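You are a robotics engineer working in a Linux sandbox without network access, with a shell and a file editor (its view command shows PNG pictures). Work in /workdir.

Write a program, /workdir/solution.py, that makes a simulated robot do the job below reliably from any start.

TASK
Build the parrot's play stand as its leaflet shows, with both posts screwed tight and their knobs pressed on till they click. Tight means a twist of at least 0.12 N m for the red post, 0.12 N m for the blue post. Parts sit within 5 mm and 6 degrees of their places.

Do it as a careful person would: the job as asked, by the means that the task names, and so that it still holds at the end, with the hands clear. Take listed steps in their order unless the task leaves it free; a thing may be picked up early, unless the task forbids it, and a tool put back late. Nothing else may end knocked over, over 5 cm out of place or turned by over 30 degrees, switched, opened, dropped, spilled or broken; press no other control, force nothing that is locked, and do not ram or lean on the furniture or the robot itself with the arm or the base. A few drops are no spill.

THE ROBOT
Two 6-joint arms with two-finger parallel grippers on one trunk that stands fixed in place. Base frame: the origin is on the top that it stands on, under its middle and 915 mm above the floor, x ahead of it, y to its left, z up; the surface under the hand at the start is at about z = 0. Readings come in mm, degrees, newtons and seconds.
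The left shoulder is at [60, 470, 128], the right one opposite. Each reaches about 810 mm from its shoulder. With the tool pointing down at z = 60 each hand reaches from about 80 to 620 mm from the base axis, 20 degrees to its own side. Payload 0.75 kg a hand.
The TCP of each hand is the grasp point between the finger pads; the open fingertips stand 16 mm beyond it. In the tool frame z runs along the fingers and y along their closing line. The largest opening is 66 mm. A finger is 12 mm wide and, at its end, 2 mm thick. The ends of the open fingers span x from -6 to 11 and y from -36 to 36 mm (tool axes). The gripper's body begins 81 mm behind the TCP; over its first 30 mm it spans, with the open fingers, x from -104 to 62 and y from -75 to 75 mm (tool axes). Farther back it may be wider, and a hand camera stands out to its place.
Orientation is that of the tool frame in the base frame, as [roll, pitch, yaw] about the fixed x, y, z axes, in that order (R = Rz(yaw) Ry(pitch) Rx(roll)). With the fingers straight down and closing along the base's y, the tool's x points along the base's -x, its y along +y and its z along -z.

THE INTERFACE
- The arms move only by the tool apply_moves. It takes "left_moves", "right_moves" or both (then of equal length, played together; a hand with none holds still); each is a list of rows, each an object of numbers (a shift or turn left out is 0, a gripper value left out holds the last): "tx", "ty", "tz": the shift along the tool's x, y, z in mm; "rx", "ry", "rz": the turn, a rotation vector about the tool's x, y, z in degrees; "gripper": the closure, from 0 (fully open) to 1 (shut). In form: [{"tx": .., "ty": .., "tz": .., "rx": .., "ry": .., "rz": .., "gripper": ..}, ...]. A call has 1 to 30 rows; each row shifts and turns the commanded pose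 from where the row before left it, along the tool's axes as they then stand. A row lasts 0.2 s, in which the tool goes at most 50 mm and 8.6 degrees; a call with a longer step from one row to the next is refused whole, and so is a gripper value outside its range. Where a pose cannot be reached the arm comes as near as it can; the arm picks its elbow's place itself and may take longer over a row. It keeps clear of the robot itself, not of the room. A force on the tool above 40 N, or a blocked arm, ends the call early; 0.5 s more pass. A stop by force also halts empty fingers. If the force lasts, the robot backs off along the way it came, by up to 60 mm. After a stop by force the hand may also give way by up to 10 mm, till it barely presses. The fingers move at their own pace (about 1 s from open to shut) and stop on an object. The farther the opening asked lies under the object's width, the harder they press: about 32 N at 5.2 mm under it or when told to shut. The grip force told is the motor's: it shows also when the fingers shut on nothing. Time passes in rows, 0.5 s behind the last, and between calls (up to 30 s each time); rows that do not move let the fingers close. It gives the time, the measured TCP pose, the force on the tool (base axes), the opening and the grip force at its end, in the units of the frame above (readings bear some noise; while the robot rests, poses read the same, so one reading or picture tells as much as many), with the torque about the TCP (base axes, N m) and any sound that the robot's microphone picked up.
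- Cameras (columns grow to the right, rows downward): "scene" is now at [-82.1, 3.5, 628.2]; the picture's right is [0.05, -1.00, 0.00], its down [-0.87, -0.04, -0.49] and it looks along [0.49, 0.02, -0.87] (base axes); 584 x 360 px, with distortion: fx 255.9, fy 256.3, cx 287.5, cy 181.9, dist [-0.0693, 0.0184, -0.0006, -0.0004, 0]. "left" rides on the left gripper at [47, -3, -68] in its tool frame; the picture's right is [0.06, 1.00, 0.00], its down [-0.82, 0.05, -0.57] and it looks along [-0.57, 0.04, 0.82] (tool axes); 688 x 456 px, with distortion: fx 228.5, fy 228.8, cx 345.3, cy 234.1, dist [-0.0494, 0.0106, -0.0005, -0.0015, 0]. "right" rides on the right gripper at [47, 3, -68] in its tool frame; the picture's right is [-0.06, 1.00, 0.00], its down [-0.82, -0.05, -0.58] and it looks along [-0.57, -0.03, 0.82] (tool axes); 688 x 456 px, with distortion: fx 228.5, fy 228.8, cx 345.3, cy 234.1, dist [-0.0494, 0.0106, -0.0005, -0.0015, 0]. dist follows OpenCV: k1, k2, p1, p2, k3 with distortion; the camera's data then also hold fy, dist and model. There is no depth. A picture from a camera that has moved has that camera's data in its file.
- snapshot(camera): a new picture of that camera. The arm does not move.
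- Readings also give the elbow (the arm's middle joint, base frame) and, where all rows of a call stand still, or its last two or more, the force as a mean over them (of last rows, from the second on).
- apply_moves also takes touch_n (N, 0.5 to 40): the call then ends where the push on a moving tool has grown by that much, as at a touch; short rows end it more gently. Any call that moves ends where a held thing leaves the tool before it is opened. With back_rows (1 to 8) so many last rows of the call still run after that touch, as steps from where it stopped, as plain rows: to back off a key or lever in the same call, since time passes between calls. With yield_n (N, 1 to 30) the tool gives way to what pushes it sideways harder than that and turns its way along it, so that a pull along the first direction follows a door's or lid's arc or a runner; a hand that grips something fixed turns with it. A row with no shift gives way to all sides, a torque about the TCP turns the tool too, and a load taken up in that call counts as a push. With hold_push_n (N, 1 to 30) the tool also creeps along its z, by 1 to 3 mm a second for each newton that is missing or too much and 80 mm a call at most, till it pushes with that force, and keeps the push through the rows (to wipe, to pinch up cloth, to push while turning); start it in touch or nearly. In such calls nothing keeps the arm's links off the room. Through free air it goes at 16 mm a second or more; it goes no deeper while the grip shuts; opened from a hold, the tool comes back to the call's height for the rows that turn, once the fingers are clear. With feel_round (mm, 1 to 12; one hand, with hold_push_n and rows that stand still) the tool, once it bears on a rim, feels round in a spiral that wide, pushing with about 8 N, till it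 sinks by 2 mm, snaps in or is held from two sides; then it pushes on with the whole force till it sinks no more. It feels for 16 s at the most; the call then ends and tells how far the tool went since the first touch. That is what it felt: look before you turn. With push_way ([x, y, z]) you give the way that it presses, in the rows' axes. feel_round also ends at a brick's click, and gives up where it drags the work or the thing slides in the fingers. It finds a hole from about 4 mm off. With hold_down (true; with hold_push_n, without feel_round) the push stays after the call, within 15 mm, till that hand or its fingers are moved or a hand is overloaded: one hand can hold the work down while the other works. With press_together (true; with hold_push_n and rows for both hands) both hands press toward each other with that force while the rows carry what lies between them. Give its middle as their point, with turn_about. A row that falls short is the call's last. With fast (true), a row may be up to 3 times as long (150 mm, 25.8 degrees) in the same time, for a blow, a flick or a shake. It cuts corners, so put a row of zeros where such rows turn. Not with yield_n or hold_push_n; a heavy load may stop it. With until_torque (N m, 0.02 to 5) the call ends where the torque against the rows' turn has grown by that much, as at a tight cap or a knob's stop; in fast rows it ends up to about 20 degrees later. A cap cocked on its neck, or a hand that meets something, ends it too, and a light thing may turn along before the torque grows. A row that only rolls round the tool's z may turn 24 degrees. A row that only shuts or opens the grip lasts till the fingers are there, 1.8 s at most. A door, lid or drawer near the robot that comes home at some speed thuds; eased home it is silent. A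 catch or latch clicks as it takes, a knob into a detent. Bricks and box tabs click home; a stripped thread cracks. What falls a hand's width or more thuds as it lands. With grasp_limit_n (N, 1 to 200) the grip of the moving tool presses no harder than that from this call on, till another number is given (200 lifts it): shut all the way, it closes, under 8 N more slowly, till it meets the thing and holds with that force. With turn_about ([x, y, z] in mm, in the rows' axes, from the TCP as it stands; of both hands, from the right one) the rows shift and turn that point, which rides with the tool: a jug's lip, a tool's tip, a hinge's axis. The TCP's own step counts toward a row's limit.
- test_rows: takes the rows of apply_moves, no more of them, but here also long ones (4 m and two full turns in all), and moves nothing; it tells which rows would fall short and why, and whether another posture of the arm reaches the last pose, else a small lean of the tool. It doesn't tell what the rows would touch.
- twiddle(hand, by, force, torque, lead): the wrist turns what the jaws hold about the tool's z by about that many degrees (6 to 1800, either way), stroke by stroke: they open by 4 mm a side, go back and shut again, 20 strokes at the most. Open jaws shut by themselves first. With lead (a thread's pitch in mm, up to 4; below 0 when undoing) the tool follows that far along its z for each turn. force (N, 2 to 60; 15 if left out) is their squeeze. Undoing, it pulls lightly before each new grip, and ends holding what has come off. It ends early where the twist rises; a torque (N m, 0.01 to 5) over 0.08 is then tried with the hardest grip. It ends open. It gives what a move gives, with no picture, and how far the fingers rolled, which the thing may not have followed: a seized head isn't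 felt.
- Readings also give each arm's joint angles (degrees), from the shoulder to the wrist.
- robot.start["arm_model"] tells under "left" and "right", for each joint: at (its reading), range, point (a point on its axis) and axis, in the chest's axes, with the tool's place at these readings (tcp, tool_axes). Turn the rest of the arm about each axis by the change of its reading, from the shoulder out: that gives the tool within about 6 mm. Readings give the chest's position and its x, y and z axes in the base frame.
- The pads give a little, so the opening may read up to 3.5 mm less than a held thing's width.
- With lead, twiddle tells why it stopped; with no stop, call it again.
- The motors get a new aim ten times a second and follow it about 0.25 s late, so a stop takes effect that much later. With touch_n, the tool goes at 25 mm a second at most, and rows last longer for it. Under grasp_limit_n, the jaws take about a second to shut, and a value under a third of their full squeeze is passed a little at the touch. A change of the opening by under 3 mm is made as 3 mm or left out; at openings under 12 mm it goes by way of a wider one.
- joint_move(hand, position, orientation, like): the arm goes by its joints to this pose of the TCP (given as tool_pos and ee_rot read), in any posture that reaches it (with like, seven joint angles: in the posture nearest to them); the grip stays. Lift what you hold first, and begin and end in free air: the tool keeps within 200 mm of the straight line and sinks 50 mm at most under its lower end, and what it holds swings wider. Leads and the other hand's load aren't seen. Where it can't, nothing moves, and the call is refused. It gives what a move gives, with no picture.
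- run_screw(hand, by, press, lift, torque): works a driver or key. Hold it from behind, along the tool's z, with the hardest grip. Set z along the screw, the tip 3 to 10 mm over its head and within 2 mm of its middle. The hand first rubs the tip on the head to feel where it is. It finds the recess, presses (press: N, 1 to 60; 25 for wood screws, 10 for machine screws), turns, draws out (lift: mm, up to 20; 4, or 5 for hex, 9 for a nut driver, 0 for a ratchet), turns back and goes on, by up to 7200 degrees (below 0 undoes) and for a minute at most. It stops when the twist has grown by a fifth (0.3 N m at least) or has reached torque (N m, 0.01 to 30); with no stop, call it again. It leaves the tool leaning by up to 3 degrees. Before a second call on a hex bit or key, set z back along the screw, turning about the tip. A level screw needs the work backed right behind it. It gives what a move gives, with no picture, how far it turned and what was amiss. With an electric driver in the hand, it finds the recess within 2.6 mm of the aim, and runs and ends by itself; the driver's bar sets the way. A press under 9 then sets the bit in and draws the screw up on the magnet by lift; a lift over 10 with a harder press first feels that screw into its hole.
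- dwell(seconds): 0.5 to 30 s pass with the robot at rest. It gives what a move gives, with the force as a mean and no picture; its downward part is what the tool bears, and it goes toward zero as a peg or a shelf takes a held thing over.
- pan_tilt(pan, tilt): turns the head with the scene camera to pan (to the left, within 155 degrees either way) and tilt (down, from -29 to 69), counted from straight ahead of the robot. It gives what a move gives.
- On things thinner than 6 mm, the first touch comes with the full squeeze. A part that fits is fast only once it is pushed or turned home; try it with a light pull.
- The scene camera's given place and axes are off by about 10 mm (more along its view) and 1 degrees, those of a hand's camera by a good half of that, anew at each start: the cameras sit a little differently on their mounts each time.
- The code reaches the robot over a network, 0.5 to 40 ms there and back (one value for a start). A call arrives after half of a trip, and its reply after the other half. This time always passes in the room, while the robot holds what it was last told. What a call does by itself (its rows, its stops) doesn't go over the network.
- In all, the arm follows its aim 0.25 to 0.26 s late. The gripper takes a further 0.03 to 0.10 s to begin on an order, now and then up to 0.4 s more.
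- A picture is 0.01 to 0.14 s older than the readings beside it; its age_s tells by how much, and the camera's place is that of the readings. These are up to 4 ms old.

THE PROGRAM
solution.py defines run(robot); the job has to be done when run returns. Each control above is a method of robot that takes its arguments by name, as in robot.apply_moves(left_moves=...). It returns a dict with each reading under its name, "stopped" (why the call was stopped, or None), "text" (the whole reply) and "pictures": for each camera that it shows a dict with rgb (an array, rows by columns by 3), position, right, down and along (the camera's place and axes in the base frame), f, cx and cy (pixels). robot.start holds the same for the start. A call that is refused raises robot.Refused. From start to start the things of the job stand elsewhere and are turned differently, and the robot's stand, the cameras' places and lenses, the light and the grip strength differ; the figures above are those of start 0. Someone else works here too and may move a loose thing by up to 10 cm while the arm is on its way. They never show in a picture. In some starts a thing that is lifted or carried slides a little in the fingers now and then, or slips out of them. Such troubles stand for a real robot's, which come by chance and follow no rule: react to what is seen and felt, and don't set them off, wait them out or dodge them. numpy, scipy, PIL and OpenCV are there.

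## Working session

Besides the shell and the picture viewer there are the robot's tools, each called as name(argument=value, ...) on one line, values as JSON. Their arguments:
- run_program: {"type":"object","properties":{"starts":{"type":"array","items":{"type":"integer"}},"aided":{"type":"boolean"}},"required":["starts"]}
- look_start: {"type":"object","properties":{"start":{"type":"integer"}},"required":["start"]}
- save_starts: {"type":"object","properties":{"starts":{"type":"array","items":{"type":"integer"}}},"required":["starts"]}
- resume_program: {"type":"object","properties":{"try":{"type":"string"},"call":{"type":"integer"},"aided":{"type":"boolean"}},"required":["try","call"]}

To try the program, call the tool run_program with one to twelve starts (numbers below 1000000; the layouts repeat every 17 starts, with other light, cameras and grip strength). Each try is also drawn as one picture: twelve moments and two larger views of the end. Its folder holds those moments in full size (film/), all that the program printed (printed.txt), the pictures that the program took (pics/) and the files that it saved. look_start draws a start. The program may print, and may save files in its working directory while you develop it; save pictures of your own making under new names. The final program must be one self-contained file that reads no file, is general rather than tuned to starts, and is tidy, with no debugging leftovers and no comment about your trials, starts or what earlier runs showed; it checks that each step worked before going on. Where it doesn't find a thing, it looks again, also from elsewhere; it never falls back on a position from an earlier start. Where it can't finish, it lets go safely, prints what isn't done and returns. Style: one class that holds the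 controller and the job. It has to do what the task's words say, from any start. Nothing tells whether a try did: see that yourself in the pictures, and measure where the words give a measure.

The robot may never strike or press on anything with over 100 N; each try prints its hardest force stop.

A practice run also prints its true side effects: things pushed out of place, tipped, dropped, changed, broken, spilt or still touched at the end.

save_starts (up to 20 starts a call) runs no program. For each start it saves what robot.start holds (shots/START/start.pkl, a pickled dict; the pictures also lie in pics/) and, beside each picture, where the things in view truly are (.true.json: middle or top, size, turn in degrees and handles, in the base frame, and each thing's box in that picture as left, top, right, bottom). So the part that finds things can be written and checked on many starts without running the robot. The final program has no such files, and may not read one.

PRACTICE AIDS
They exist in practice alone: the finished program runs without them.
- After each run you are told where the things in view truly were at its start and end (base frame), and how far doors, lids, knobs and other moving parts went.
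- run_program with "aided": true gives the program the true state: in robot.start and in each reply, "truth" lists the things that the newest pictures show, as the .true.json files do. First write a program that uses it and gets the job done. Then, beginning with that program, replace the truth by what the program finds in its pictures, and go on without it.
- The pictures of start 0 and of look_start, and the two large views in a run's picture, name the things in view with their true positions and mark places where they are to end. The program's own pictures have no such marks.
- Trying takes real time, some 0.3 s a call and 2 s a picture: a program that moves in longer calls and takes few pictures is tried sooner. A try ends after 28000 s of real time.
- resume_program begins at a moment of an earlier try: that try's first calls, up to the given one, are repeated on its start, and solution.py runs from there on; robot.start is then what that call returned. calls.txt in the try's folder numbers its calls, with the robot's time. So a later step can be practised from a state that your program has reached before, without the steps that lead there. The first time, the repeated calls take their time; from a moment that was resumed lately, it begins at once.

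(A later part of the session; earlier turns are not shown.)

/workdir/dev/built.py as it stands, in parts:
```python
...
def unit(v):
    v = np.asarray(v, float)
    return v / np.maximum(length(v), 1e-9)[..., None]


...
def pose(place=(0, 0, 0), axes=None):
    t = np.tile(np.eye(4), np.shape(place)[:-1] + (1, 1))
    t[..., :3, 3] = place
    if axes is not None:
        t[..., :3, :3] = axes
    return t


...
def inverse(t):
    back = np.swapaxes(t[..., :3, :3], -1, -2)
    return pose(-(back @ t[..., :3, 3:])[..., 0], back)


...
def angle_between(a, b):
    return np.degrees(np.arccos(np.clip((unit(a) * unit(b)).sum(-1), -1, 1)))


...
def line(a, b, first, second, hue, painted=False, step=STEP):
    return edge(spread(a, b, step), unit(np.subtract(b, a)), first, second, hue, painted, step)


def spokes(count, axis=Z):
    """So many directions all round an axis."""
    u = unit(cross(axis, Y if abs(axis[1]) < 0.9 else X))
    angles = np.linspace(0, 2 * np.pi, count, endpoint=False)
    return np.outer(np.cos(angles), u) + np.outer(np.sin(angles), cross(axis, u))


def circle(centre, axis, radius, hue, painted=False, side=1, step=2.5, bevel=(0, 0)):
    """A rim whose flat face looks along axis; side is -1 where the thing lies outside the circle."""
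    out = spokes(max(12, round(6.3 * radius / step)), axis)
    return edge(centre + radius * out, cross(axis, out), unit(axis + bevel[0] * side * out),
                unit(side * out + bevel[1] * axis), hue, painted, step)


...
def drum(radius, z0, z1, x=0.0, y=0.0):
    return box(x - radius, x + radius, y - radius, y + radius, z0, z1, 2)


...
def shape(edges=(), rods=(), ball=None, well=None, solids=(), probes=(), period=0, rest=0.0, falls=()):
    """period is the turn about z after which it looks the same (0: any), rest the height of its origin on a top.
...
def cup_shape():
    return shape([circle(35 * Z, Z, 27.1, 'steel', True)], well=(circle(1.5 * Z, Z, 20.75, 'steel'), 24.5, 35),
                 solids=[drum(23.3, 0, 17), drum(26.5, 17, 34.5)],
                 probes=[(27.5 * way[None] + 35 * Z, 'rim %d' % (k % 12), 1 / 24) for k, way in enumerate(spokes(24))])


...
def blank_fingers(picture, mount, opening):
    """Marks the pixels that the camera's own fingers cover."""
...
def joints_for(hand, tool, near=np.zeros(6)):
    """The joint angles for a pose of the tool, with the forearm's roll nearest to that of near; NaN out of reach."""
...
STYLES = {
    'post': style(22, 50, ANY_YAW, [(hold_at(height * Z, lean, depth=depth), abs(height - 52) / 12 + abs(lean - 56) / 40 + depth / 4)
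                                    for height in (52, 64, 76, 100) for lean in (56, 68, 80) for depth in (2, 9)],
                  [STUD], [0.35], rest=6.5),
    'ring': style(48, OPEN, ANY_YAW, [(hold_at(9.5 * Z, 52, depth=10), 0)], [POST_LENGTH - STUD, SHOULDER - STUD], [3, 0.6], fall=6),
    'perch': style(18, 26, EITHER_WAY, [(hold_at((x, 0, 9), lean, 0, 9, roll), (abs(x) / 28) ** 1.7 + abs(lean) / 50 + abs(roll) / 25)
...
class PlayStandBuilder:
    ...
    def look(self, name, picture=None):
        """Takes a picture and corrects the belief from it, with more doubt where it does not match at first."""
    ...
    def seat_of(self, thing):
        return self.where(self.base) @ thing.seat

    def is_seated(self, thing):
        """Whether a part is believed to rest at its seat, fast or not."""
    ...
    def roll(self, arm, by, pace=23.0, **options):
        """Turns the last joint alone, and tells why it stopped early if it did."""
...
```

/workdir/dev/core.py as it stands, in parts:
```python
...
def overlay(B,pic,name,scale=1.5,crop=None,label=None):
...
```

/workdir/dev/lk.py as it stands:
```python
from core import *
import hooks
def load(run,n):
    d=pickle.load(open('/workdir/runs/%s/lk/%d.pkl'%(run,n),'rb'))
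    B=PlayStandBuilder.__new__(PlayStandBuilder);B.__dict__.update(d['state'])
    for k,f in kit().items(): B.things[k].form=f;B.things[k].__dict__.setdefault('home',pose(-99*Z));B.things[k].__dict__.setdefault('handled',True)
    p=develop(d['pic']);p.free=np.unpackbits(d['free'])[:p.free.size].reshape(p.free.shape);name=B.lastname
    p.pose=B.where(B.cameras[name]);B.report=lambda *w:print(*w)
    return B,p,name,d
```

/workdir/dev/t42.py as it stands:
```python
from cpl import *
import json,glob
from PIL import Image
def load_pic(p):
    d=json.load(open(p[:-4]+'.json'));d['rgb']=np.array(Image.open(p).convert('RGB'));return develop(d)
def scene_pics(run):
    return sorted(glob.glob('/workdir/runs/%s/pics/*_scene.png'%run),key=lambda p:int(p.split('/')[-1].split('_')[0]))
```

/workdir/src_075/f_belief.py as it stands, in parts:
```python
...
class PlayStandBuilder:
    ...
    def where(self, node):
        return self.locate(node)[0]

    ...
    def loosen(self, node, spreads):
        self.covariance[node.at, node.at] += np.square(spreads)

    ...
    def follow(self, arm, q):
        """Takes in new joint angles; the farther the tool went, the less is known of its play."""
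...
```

```bash
cd /workdir && cp final_075.py solution.py && sed -n '/DONE cup 1/,$p' runs/076_start146/out.txt | cut -c1-210
```

```text
 644   869 CHECKPOINT DONE cup 1 real 1295
 645   869   look scene [-0.01 -0.03  0.04  0.    0.    0.  ] bb:77/128 bp:90/28 gr:49/21 pp:91/59 s1:88/24 s2:82/41 r1:86/37 r2:61/38 r3:54/34
 645   869 scene bb:77/128 c2:91/33
 645   869 way cup 2 3.7 right [ 0.35  0.   36.18]
 649   881   look scene [ 0.   -0.02  0.02  0.    0.    0.  ] bb:82/74 rp:96/21 bp:92/25 pp:85/84 r4:78/27
 649   881 scene bb:82/74 c2:76/7
 650   881   look right [-0.3   0.6   0.16  0.08 -0.03  0.01] 
 650   881 right bb:0/0 c2:80/83
 652   883   look right [ 0.15  0.05  0.19  0.06  0.01 -0.  ] 
 652   883 at hand 0.86 64.33
 652   883   miss [ 0.6   0.63  0.59  0.58  0.13 -0.05  2.1 ] 0.87
 654   885   look right [0. 0. 0. 0. 0. 0.] 
 654   885   miss [ 1.52 -1.04  1.48 -1.18  0.2  -0.2   1.43] 1.9
 656   886   look right [0. 0. 0. 0. 0. 0.] 
 656   886   miss [1.05 0.49 1.08 0.6  0.86 0.5  2.6 ] 1.24
 658   887   look right [0. 0. 0. 0. 0. 0.] 
 658   887   miss [-0.6   0.09 -0.61  0.04  0.45  0.89 -0.08] 0.61
 659   889 gripped cup 2 52.0 32.6
 661   890   look right [0. 0. 0. 0. 0. 0.] 
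 661   890 in hand [-1.02 -0.28 -0.56  0.79 -0.02 -0.35]
 664   901   look right [-0.51 -0.52 -0.44  0.18 -0.13 -0.08] bb:97/90 s2:84/46
 664   901 slid [0. 0. 0. 0. 0. 0.] 0.0 0.0
 664   901 CHECKPOINT hover real 1340
 665   901   look right [-0.06 -0.06 -0.09  0.03 -0.01 -0.01] bb:95/90 s2:87/46
 665   901   aim [-4.21 -4.21 -4.21 -4.21 -0.36  0.15 14.29] 5.95
 667   903   look right [ 0.05  0.05 -0.13  0.04 -0.01 -0.03] bb:95/93 s2:92/53
 667   903   aim [ 0.58 -0.1   0.58 -0.1  -0.77  1.71  4.24] 0.59
 669   904   look right [-0.48 -0.04 -0.47 -0.05  0.05  0.07] bb:92/95 s2:88/52
 669   904   aim [-0.49 -0.49 -0.49 -0.49 -0.37  0.19  3.49] 0.7
 671   906   look right [ 0.32 -0.07  0.27  0.05 -0.03 -0.05] bb:85/95 s2:89/55
 671   906 rim [-1.29 -0.52 -1.29 -0.52 -0.87  1.18 -2.07] -2.07
 673   910   look right [-0.06 -0.06 -0.    0.03 -0.   -0.01] bb:82/99 s2:87/57
 673   910 rim [-0.14 -1.63 -0.14 -1.63 -1.46  1.45 -6.25] -6.25
 675   911   look right [-0.11  0.11 -0.07  0.02 -0.02  0.01] bb:77/97 s2:78/67
 675   911 rim [ 0.52  0.67  0.52  0.67  0.19 -0.2  -4.12] -4.12
 678   914   look right [-0.01 -0.26 -0.08 -0.03  0.    0.03] bb:81/126 gr:52/27 s2:79/81 c2:89/63
 678   914 left at [   1.12   -0.22   -0.36    1.66    0.31 -164.94] 0.89 63.68
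 678   914 CHECKPOINT DONE cup 2 real 1363
 681   922   look left [-1.1   0.29  0.65 -0.02 -0.14 -0.06] bb:74/251 rp:79/49 bp:91/36 rk:86/26 yr:63/45 pp:89/117 s1:83/90 s2:73/66 r1:83/51 r2:76/49 r3:97/50 r4:86/49 c1:83/76 c2:71/36
 684   929   look right [-0.77 -0.71  0.44  0.11 -0.01  0.02] bb:89/246 rp:80/38 bp:93/50 bk:93/23 gr:84/41 pp:82/111 s1:90/69 s2:88/85 r1:94/52 r2:94/52 r3:87/51 r4:84/49 c1:78/39 c2:90/75
 684   929 inspect {'base': 0.89, 'red post': 0.8, 'blue post': 0.93, 'red knob': 1.0, 'blue knob': 1.0, 'yellow ring': 0.63, 'perch': 0.9, 'side 1': 0.91, 'side 2': 0.89, 'rung 1': 0.95, 'rung 2': 0.94, 'rung 
 685   933 END real 1381
```

```bash
cd /workdir/dev && grep -n "def overlay" -A16 core.py && cat > t49.py <<'E'
from lk import *
def cupform(foot=22.0,wall=True,top=26.4):
    out=spokes(24);faces=unit(unit(out+np.roll(out,1,0))-0.13*Z)
    e=[circle(35*Z,Z,27.1,'steel',True),circle(0*Z,-Z,foot,'steel',bevel=(0,-0.13))]
    if wall: e+=[line(foot*o,top*o+33*Z,a,b,'steel') for o,a,b in zip(out,faces,np.roll(faces,-1,0))]
    f=cup_shape()
    return shape(e,well=f.well,solids=[drum(22.3,0,14),drum(24.2,14,28),drum(26,28,34.5)],probes=f.probes)
if __name__=='__main__':
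    ims=[]
    for run,n in (('076_start146',652),('076_start146',658),('076_start146',669),('076_start146',678),('073_start121',659),('073_start126',679)):
        n=min((int(x[:-4]) for x in os.listdir('/workdir/runs/%s/lk'%run)),key=lambda k:abs(k-n))
        B,p,name,d=load(run,n);B.report=lambda *w:0;B.look(name,p)
        for k in('cup 1','cup 2'): B.things[k].form=cupform()
        im=overlay(B,p,name,3,label='%s %d'%(run,n));ims.append(im[330:930,700:1400] if n not in(652,678) else im[200:800,700:1400])
    cv2.imwrite('c.png',np.vstack([np.hstack(ims[:3]),np.hstack(ims[3:])]))
E
python3 t49.py
```

```text
7:def overlay(B,pic,name,scale=1.5,crop=None,label=None):
8-    im=cv2.resize(np.clip(pic.rgb,0,255).astype(np.uint8)[:,:,::-1],None,fx=scale,fy=scale,interpolation=cv2.INTER_CUBIC)
9-    sp=np.vstack([B.arm_spheres(a) for h,a in B.arms.items() if h!=name])
10-    if B.known():
11-        m=visible_marks(pic,[(t.form,B.where(t)) for t in B.known()],sp)
12-        if len(m.points):
13-            g=np.maximum(0.4*length(m.slopes),1);off,f=find_edges(pic,m,2*g)
14-            for p,ok in zip(m.pixels,f&(np.abs(off)<1.1*g)):
15-                cv2.circle(im,tuple(np.rint(((p+.5)*scale-.5)*16).astype(int)),15,(0,255,0) if ok else (255,0,255),-1,cv2.LINE_AA,4)
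16-    if crop: im=im[int(crop[1]*scale):int(crop[3]*scale),int(crop[0]*scale):int(crop[2]*scale)].copy()
17-    if label: cv2.putText(im,label,(5,20),0,0.6,(0,255,255),2)
18-    return im
19-def tile(ims,cols,out='/workdir/dev/c.png'):
20-    h=max(i.shape[0] for i in ims);w=max(i.shape[1] for i in ims)
21-    ims=[cv2.copyMakeBorder(i,0,h-i.shape[0],0,w-i.shape[1],0) for i in ims]
22-    while len(ims)%cols: ims.append(ims[0]*0)
23-    cv2.imwrite(out,np.vstack([np.hstack(ims[i:i+cols]) for i in range(0,len(ims),cols)]))
```

View /workdir/dev/c.png

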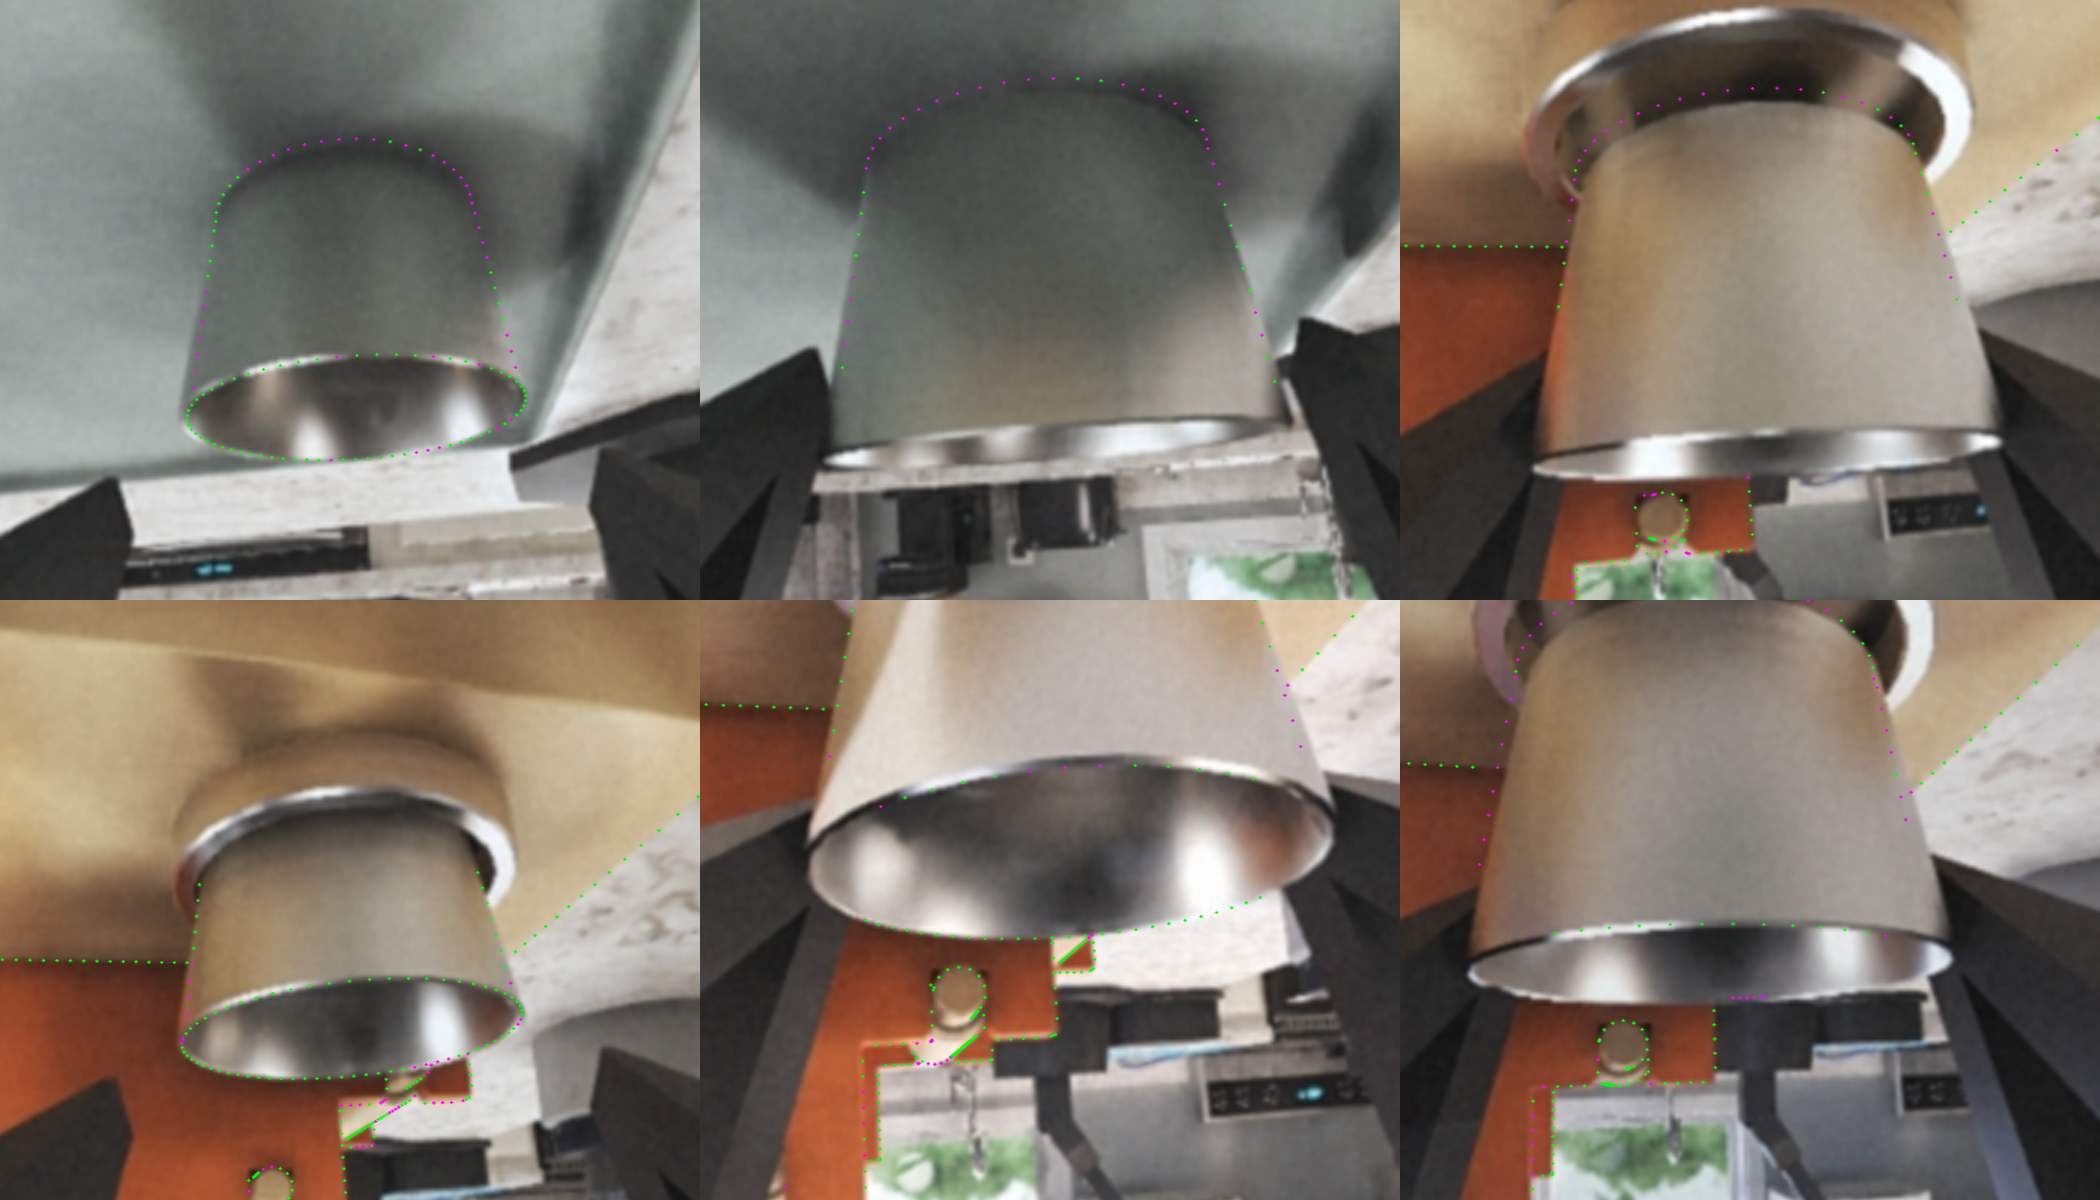

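```bash
cd /workdir/dev && sed -n '/^    def follow/,/^    def note/p' ../src/f_belief.py && sed -n '/^    def loosen/,/^    def [a-k]/p' ../src/f_belief.py | head -12; cat > t50.py <<'E'
from lk import *
from t42 import load_pic
def step(B,n,hand,opening=66):
    p=load_pic('/workdir/runs/075_start146/pics/%d_%s.png'%(n,hand));arm=B.arms[hand]
    B.follow(arm,joints_for(hand,p.pose@inverse(arm.mount),arm.q));arm.opening=opening
    blank_fingers(p,arm.camera.place,opening);p.pose=B.where(arm.camera)
    B.look(hand,p);show(B,n);return p
def show(B,n):
    t=B.things['cup 2'];P=inverse(B.seat_of(t))@B.where(t)
    print(n,'at',P[:3,3].round(1),'tilt %.1f'%angle_between(P[:3,2],Z),'share %.2f/%d'%(t.share,t.shown),'base %.2f'%B.base.share,'seated',B.is_seated(t))
def start():
    B,p,name,d=load('076_start146',678);B.report=lambda *w:0
    for t in B.things.values():
        if t.style: t.style=STYLES[t.kind]
    return B
if __name__=='__main__':
  for wide in (None,(3,3,4,6,6,0),(2,2,3,4,4,0)):
    print('wide',wide)
    B=start();t=B.things['cup 2'];p=step(B,714,'right')
    if wide: B.loosen(t,wide);B.look('right',p);show(B,'again')
    for n,h in ((716,'right'),(718,'right')):
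        if n==716: B.loosen(t,(1.5,1.5,0,0,0,0))
        step(B,n,h)
    q=B.arms['right'].q;B.follow(B.arms['right'],np.array([-8,-32,100,0,92,0.]));step(B,721,'left')
    B.follow(B.arms['left'],np.array([8,-32,100,0,92,0.]));step(B,725,'right')
E
python3 t50.py
```

```text
    def follow(self, arm, q):
        """Takes in new joint angles; the farther the tool went, the less is known of its play."""
        step = gap(links(arm.hand, arm.q)[0], links(arm.hand, q)[0])
        arm.q = q
        kept = np.exp(-(length(step[:3]) + 3 * length(step[3:])) / 250)
        arm.tool.place = nudged(np.eye(4), kept * gap(np.eye(4), arm.tool.place))
        self.covariance[arm.tool.at] *= kept
        self.covariance[:, arm.tool.at] *= kept
        self.loosen(arm.tool, PLAY * np.sqrt((1.08 if step.any() else 1.02) - kept ** 2))

    def note(self, reading):
    def loosen(self, node, spreads):
        self.covariance[node.at, node.at] += np.square(spreads)

    def slips(self, thing):
        """Columns for the ways in which a held thing slides between the pads, or swings about them."""
        ways = np.eye(6)
        ways[:3, 3:] = twists(6 * Z - thing.place[:3, 3], np.eye(3))[:3]
        return ways * [1, 0.3, 1, 0.5, 2, 0.5]

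    def allow_slip(self, arm, amount):
wide None
714 at [-0.4 -2.  -1.4] tilt 2.6 share 0.36/65 base 0.86 seated True
716 at [-0.3 -0.6 -1.3] tilt 2.6 share 0.60/103 base 0.87 seated True
718 at [-0.5 -0.1 -1.1] tilt 2.7 share 0.57/104 base 0.82 seated True
721 at [-0.5 -0.1 -1.1] tilt 2.7 share 0.61/36 base 0.73 seated True
725 at [-0.6  0.  -1. ] tilt 2.7 share 0.77/80 base 0.87 seated True
wide (3, 3, 4, 6, 6, 0)
714 at [-0.4 -2.  -1.4] tilt 2.6 share 0.36/65 base 0.86 seated True
again at [-2.6  2.1  5.4] tilt 14.4 share 0.85/68 base 0.88 seated False
716 at [-5.4  1.3  5.2] tilt 14.3 share 0.94/89 base 0.87 seated False
718 at [-5.5  1.3  5.2] tilt 14.1 share 0.85/119 base 0.84 seated False
721 at [-5.4  1.4  5.2] tilt 14.2 share 0.71/27 base 0.74 seated False
725 at [-5.5  1.4  5.2] tilt 14.1 share 0.88/95 base 0.87 seated False
wide (2, 2, 3, 4, 4, 0)
714 at [-0.4 -2.  -1.4] tilt 2.6 share 0.36/65 base 0.86 seated True
again at [-2.4  2.   5.3] tilt 14.1 share 0.85/68 base 0.88 seated False
716 at [-5.3  1.2  5.1] tilt 14.0 share 0.92/90 base 0.86 seated False
718 at [-5.4  1.3  5.1] tilt 13.9 share 0.85/119 base 0.84 seated False
721 at [-5.4  1.3  5.1] tilt 13.9 share 0.75/27 base 0.74 seated False
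725 at [-5.4  1.3  5.1] tilt 13.9 share 0.87/95 base 0.87 seated False
```

```bash
cd /workdir; ls; ls src dev | head -150; wc -l src/*.py solution.py; cmp solution.py final_075.py && echo same
```

```text
dev
final_074.py
final_075.py
pics
runs
shots
solution.py
src
src_035
src_038
src_042
src_044
src_058
src_062
src_072
src_073
src_074
src_075
src_old
start0
dev:
__pycache__
ac.py
bare.py
build.py
built.py
c.png
c1.png
c2.png
cam.py
cams.py
carrydrop.py
clr.py
core.py
core_old.py
cpl.py
creeps.npy
crop.py
cuplooks.pkl
cuprel.txt
cupt.py
dev_solution.py
dims.py
drop_solution.py
e1.py
ed.py
evalpaint.py
feas.py
final.py
fing.py
fing2.py
fingerfit.py
fitk.py
g1.py
g2.py
g3.py
hist.py
hooks.py
jq.py
jq2.py
kin.py
layout.py
leaf.png
lib.py
lint.py
list.py
lk.py
mast.py
mast2.py
mast3.py
mont0.png
mont1.png
mv.py
noise.py
o.sh
offline.py
offline2.py
offline3.py
ov.py
p1.py
p2.py
poses004.pkl
rough.py
s1.png
s2.png
sheet.py
st.py
st2.py
st3.py
st4.py
st5.py
steps.py
steps2.py
steps3.py
sum.py
sweep1.txt
t1.py
t10.py
t11.py
t12.py
t13.py
t2.py
t3.py
t4.py
t40.py
t41.py
t42.py
t43.py
t44.py
t45.py
t46.py
t47.py
t48.py
t49.py
t5.py
t50.py
t6.py
t7.py
t8.py
t9.pkl
t9.py
t_search.py
z.py

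src:
a_geometry.py
b_shapes.py
c_parts.py
d_vision.py
e_arm.py
f_belief.py
g_motion.py
h_survey.py
i_handling.py
j_job.py
   110 src/a_geometry.py
   193 src/b_shapes.py
   114 src/c_parts.py
   180 src/d_vision.py
   156 src/e_arm.py
   378 src/f_belief.py
   277 src/g_motion.py
    82 src/h_survey.py
   383 src/i_handling.py
   250 src/j_job.py
  2096 solution.py
  4219 total
same
```

```bash
cd /workdir; cat src/e_arm.py
```

```text
# ---------------------------------------------------------------- the arms

HANDS = ('left', 'right')
SHOULDERS = {'left': np.array([60.0, 470.0, 128.0]), 'right': np.array([60.0, -470.0, 128.0])}
MIRROR = {'left': np.array([-1, 1, 1, -1, 1, -1]), 'right': np.ones(6)}
UPPER_ARM, ELBOW_BEND, FOREARM, HAND = 305.94, 11.31, 300.0, 200.0
JOINT_LOW, JOINT_HIGH = np.array([-120, -95, 25, -165, -98, -168]), np.array([120, 64, 168, 165, 122, 168])
DOWN = about(1, 180.0)
OPEN = 66.0
LEVERS = np.array([8.0, 8.0, 6.5, 3.5, 4.0, 1.8])  # about how far each joint moves the gripper, per degree
# How far each joint trails its command: per N m that it bears, by friction, and by friction per N m.
TRAIL = np.array([[0, -0.155, -0.13, -0.3, -0.3, 0], [0.27, 0.15, 0.28, 0.12, 0.1, 0.24], [0, 0.07, 0.03, 0, 0, 0]]).T
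TRAIL_SPREAD = np.array([[0, 0.03, 0.03, 0.15, 0.15, 0], [0.08, 0.1, 0.1, 0.04, 0.05, 0.08], [0, 0.01, 0.01, 0, 0, 0]]).T


def joints_of(reading, hand):
    return np.delete(np.array(reading[hand + '_joint angles'], float), 2) * MIRROR[hand]


def links(hand, q):
    """The tool's pose, and a point and the axis of each joint.  Joint angles are counted alike for both arms."""
    base = pose(SHOULDERS[hand]) @ about(2, q[..., 0])
    elbow = base @ about(1, q[..., 1] + ELBOW_BEND) @ pose(UPPER_ARM * Z) @ about(1, q[..., 2] - ELBOW_BEND)
    wrist = elbow @ pose(FOREARM * Z) @ about(2, q[..., 3])
    tool = wrist @ about(1, q[..., 4]) @ about(2, q[..., 5]) @ pose(HAND * Z)
    return (tool, np.stack([t[..., :3, 3] for t in (base, base, elbow, wrist, wrist, wrist)], -2),
            np.stack([t[..., :3, k] for t, k in zip((base, base, elbow, wrist, wrist, tool), (2, 1, 1, 2, 1, 2))], -2))


def joints_for(hand, tool, near=np.zeros(6)):
    """The joint angles for a pose of the tool, with the forearm's roll nearest to that of near; NaN out of reach."""
    wrist = tool[..., :3, 3] - HAND * tool[..., :3, 2] - SHOULDERS[hand]
    out, up, span = length(wrist[..., :2]), wrist[..., 2], length(wrist)
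    span = np.where((span > 60) & (span < UPPER_ARM + FOREARM), span, np.nan)
    upper = np.arctan2(out, up) - np.arccos((span ** 2 + UPPER_ARM ** 2 - FOREARM ** 2) / (2 * span * UPPER_ARM))
    fore = np.degrees(np.arctan2(out - UPPER_ARM * np.sin(upper), up - UPPER_ARM * np.cos(upper)))
    q1, q2 = np.degrees(np.arctan2(wrist[..., 1], wrist[..., 0])), np.degrees(upper) - ELBOW_BEND
    rest = about(1, -fore) @ about(2, -q1) @ tool
    q4, q5, q6 = np.degrees([np.arctan2(rest[..., 1, 2], rest[..., 0, 2]), np.arccos(np.clip(rest[..., 2, 2], -1, 1)),
                             np.arctan2(rest[..., 2, 1], -rest[..., 2, 0])])
    flip = np.abs(wrap(q4 - near[..., 3])) > 90
    return np.stack([q1, q2, fore - q2, wrap(q4 + 180 * flip), np.where(flip, -q5, q5), wrap(q6 + 180 * flip)], -1)


def leeway(q):
    """How far the nearest joint is from the end of its useful range; the wrist also keeps off the shoulder's axis."""
    out = UPPER_ARM * np.sin(np.radians(q[..., 1] + ELBOW_BEND)) + FOREARM * np.sin(np.radians(q[..., 1] + q[..., 2]))
    return np.nan_to_num(np.minimum(np.minimum(q - JOINT_LOW, JOINT_HIGH - q).min(-1), (out - 70) / 3), nan=-99)


def joint_way(a, b, count):
    """Postures from a to b, along which the forearm does not roll while the wrist is nearly straight."""
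    q = np.linspace(a, b, count)
    shares = np.cumsum(np.r_[0, np.clip(np.abs(q[1:, 4] + q[:-1, 4]) / 30 - 0.5, 1e-6, 1)])
    q[:, 3] = a[3] + (b[3] - a[3]) * shares / shares[-1]
    return q


def burdens(hand, q):
    """The torque of the arm's own weight on each joint, in N m."""
    tool, points, axes = links(hand, q)
    centres = np.array([points[1:3].mean(0), points[2:4].mean(0), apply(tool, (-10, 0, -120))])
    weights = np.array([[8, 7.5, 9]] * 2 + [[0, 7.5, 9]] + [[0, 0, 9]] * 3) / 1000
    return (cross(((centres - points[:, None]) * weights[..., None]).sum(1), -Z) * axes).sum(1)


# Spheres (x, y, z, radius) in the tool's frame: a shut finger, from its tip up, and the gripper's body.
FINGER = np.array([(2.7 + x * (11 - 0.34 * z - radius) + 0.03 * (z - 16), 1.2 - 0.1 * z + radius, z, radius)
                   for z, radius in ((14.3, 1.7), (8, 3), (0, 4.5), (-11, 6.5), (-25, 9), (-45, 12)) for x in BOTH]
                  + [(7 * x, 18, -68, 13) for x in BOTH])
GRIPPER = np.vstack([*[beads(solid, 17) for solid in (box(-19, 19, -80, 80, -106, -73), box(-42, 25, -20, 20, -138, -88),
                                                       box(-40, 40, -40, 40, -175, -130))],
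                     [(53, 0, -84, 11), (48, 0, -76, 9), (36, 0, -88, 7)],
                     [(x, y, z, 15) for x, z in ((-94, -111), (-76, -120), (-56, -124)) for y in (-18, 0, 18)]])
FOOT = np.array([(0, 0, 0, 27), (0, 0, -128, 67)])  # added to the sphere at the shoulder, these give its housing and its foot
TIPS, FINGERS, LIMBS = 12, 2 * len(FINGER), 16  # how many of an arm's spheres, counted from the front or the back


def arm_spheres(hand, q, opening):
    """Spheres that fill the arm."""
    tool, points, _ = links(hand, q)
    fingers = ((FINGER + [0, opening / 2, 0, 0])[:, None] * [[1, 1, 1, 1], [1, -1, 1, 1]]).reshape(-1, 4)
    shares = np.linspace(0, 1, LIMBS // 2)[:, None]
    limbs = np.concatenate([points[..., k, None, :] * (1 - shares) + points[..., k + 1, None, :] * shares for k in (1, 2)], -2)
    return np.concatenate([moved_spheres(tool, np.vstack([fingers, GRIPPER])),
                           np.concatenate([limbs, np.full(limbs.shape[:-1] + (1,), 48.0)], -1)], -2)


# ---------------------------------------------------------------- where each part belongs, and ways to hold it

def seats():
    """Where each part belongs, in the frame of the base and in the order of the leaflet."""
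    foot, shoulder = BASE_TOP - SLOT_DEPTH, BASE_TOP - STUD + SHOULDER
    return {'red post': flat(-POST_X, POST_Y, BASE_TOP - STUD), 'blue post': flat(POST_X, POST_Y, BASE_TOP - STUD),
            'yellow ring': flat(-POST_X, POST_Y, BASE_TOP), 'green ring': flat(POST_X, POST_Y, BASE_TOP),
            'perch': flat(0, POST_Y, shoulder),
            'red knob': flat(-POST_X, POST_Y, shoulder + 18), 'blue knob': flat(POST_X, POST_Y, shoulder + 18),
            'side 1': flat(-SLOT_X, SLOT_Y, foot), 'side 2': flat(SLOT_X, SLOT_Y, foot),
            **{f'rung {k + 1}': flat(0, SLOT_Y + middle, foot + top - NOTCH_DEPTH + PEG) for k, (middle, top) in enumerate(STAIRS)},
            'cup 1': flat(-CUP_X, CUP_Y, BASE_TOP), 'cup 2': flat(CUP_X, CUP_Y, BASE_TOP)}


def hold_at(point, lean=0.0, yaw=0.0, depth=0.0, roll=0.0):
    """A tool pose whose pads close on the point, depth beyond the TCP; it leans with its camera's side down."""
    return pose(point) @ about(0, roll) @ about(2, yaw) @ about(1, -lean) @ DOWN @ pose((-2.5, 0, -depth))


RUBS = [(0, 1.2, 1.2, 1.2)] * 3


def style(width, opening, turns, holds, rims, within, ends=(0, 0, 0), rest=0.0, fall=0.0, tilt=6.0, back=35.0, cant=0.0, rubs=RUBS):
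    """How a part is handled.

    holds are pairs of a tool pose and a cost, and turns are those that leave the part as it was.  On its way down to
    its seat the part has to pass rims at the given heights, with its ends (this point and the opposite one) aimed
    within so much.  It comes to rest at a height of rest, leaning by less than tilt, and may be left to fall the last
    bit.  A cant about its y makes one edge of its foot dip in first.
    """
    return Record(width=width, opening=opening, turns=turns, rims=rims, within=within, rest=rest, fall=fall, tilt=tilt,
                  back=back, cant=cant, rubs=rubs, rise=rims[0] + 15, ends=np.outer(BOTH, ends),
                  holds=np.array([hold for hold, _ in holds]), costs=np.array([cost for _, cost in holds]))


ANY_YAW, EITHER_WAY = about(2, np.arange(0, 360, 15.0)), about(2, np.array([0.0, 180.0]))
STYLES = {
    'post': style(22, 50, ANY_YAW, [(hold_at(height * Z, lean, depth=depth), abs(height - 52) / 12 + abs(lean - 56) / 40 + depth / 4)
                                    for height in (52, 64, 76, 100) for lean in (56, 68, 80) for depth in (2, 9)],
                  [STUD], [0.35], rest=6.5),
    'ring': style(48, OPEN, ANY_YAW, [(hold_at(9.5 * Z, 52, depth=10), 0)], [POST_LENGTH - STUD, SHOULDER - STUD], [3, 0.6], fall=6),
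    'perch': style(18, 26, EITHER_WAY, [(hold_at((x, 0, 9), lean, 0, 9, roll), (abs(x) / 28) ** 1.7 + abs(lean) / 50 + abs(roll) / 25)
                                        for x in range(-75, 76, 25) for lean in (0, -20, 20, 35, 48)
                                        for roll in np.arange(-88, 89, 11)],
                   [POST_LENGTH - SHOULDER], [0.6], POST_X * X),
    'knob': style(31, 52, ANY_YAW, [(hold_at(12.5 * Z, lean, depth=9), abs(lean - 20) / 30) for lean in (0, 20, 35, 50, 60)], [13], [0.5], rest=2),
    'side': style(8, 32, np.eye(4)[None], [(hold_at((0, y, z), lean, yaw), abs(y - 10) / 30 + abs(z - 72) / 40 + abs(lean) / 120)
                                           for y, z in ((17, 72), (17, 85), (0, 65), (0, 72), (-15, 55)) for yaw in (-90, 90)
                                           for lean in (0, -15, 15, -30, 30, 45)], [SLOT_DEPTH], [0.7], 70 * Y, back=60, cant=10,
                  rubs=[(2.6, 0, 1.8, 0), (-0.3, 1.1, 0, 0.8), (-0.3, 1.2, 1.2, 1.2)]),
    'rung': style(15, 36, (EITHER_WAY[:, None] @ about(0, np.arange(-50, 51, 10.0))).reshape(-1, 4, 4),
                  [(hold_at((0, 0, 0), lean, depth=10), abs(lean) / 30) for lean in (0, -15, 15, 30)], [NOTCH_DEPTH + 2], [1.0], SLOT_X * X, tilt=180),
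    'cup': style(55, OPEN, ANY_YAW, [(hold_at(33 * Z, lean, depth=2), abs(lean) / 30) for lean in (0, 15, 30, 45, 60)], [8.5], [1.0], tilt=3.5)}
SCREW_HOLD = pose((SHOULDER - 32) * Z) @ DOWN


def sideways(errors):
    """The worse of the sideways misses of two ends."""
    return length(errors[:4].reshape(2, 2)).max()


def trim(errors, rates, joints, level=False):
    """The small turn of some joints that best undoes the sideways misses of two ends, a tilt and a height."""
    weights = 1 / np.array([0.3, 0.3, 0.3, 0.3, 0.7, 0.7, 0.4 if level else 1.5])
    rates = rates * joints * weights[:, None]
    return -np.linalg.solve(rates.T @ rates + 0.4 * np.eye(6), rates.T @ (errors * weights))
```

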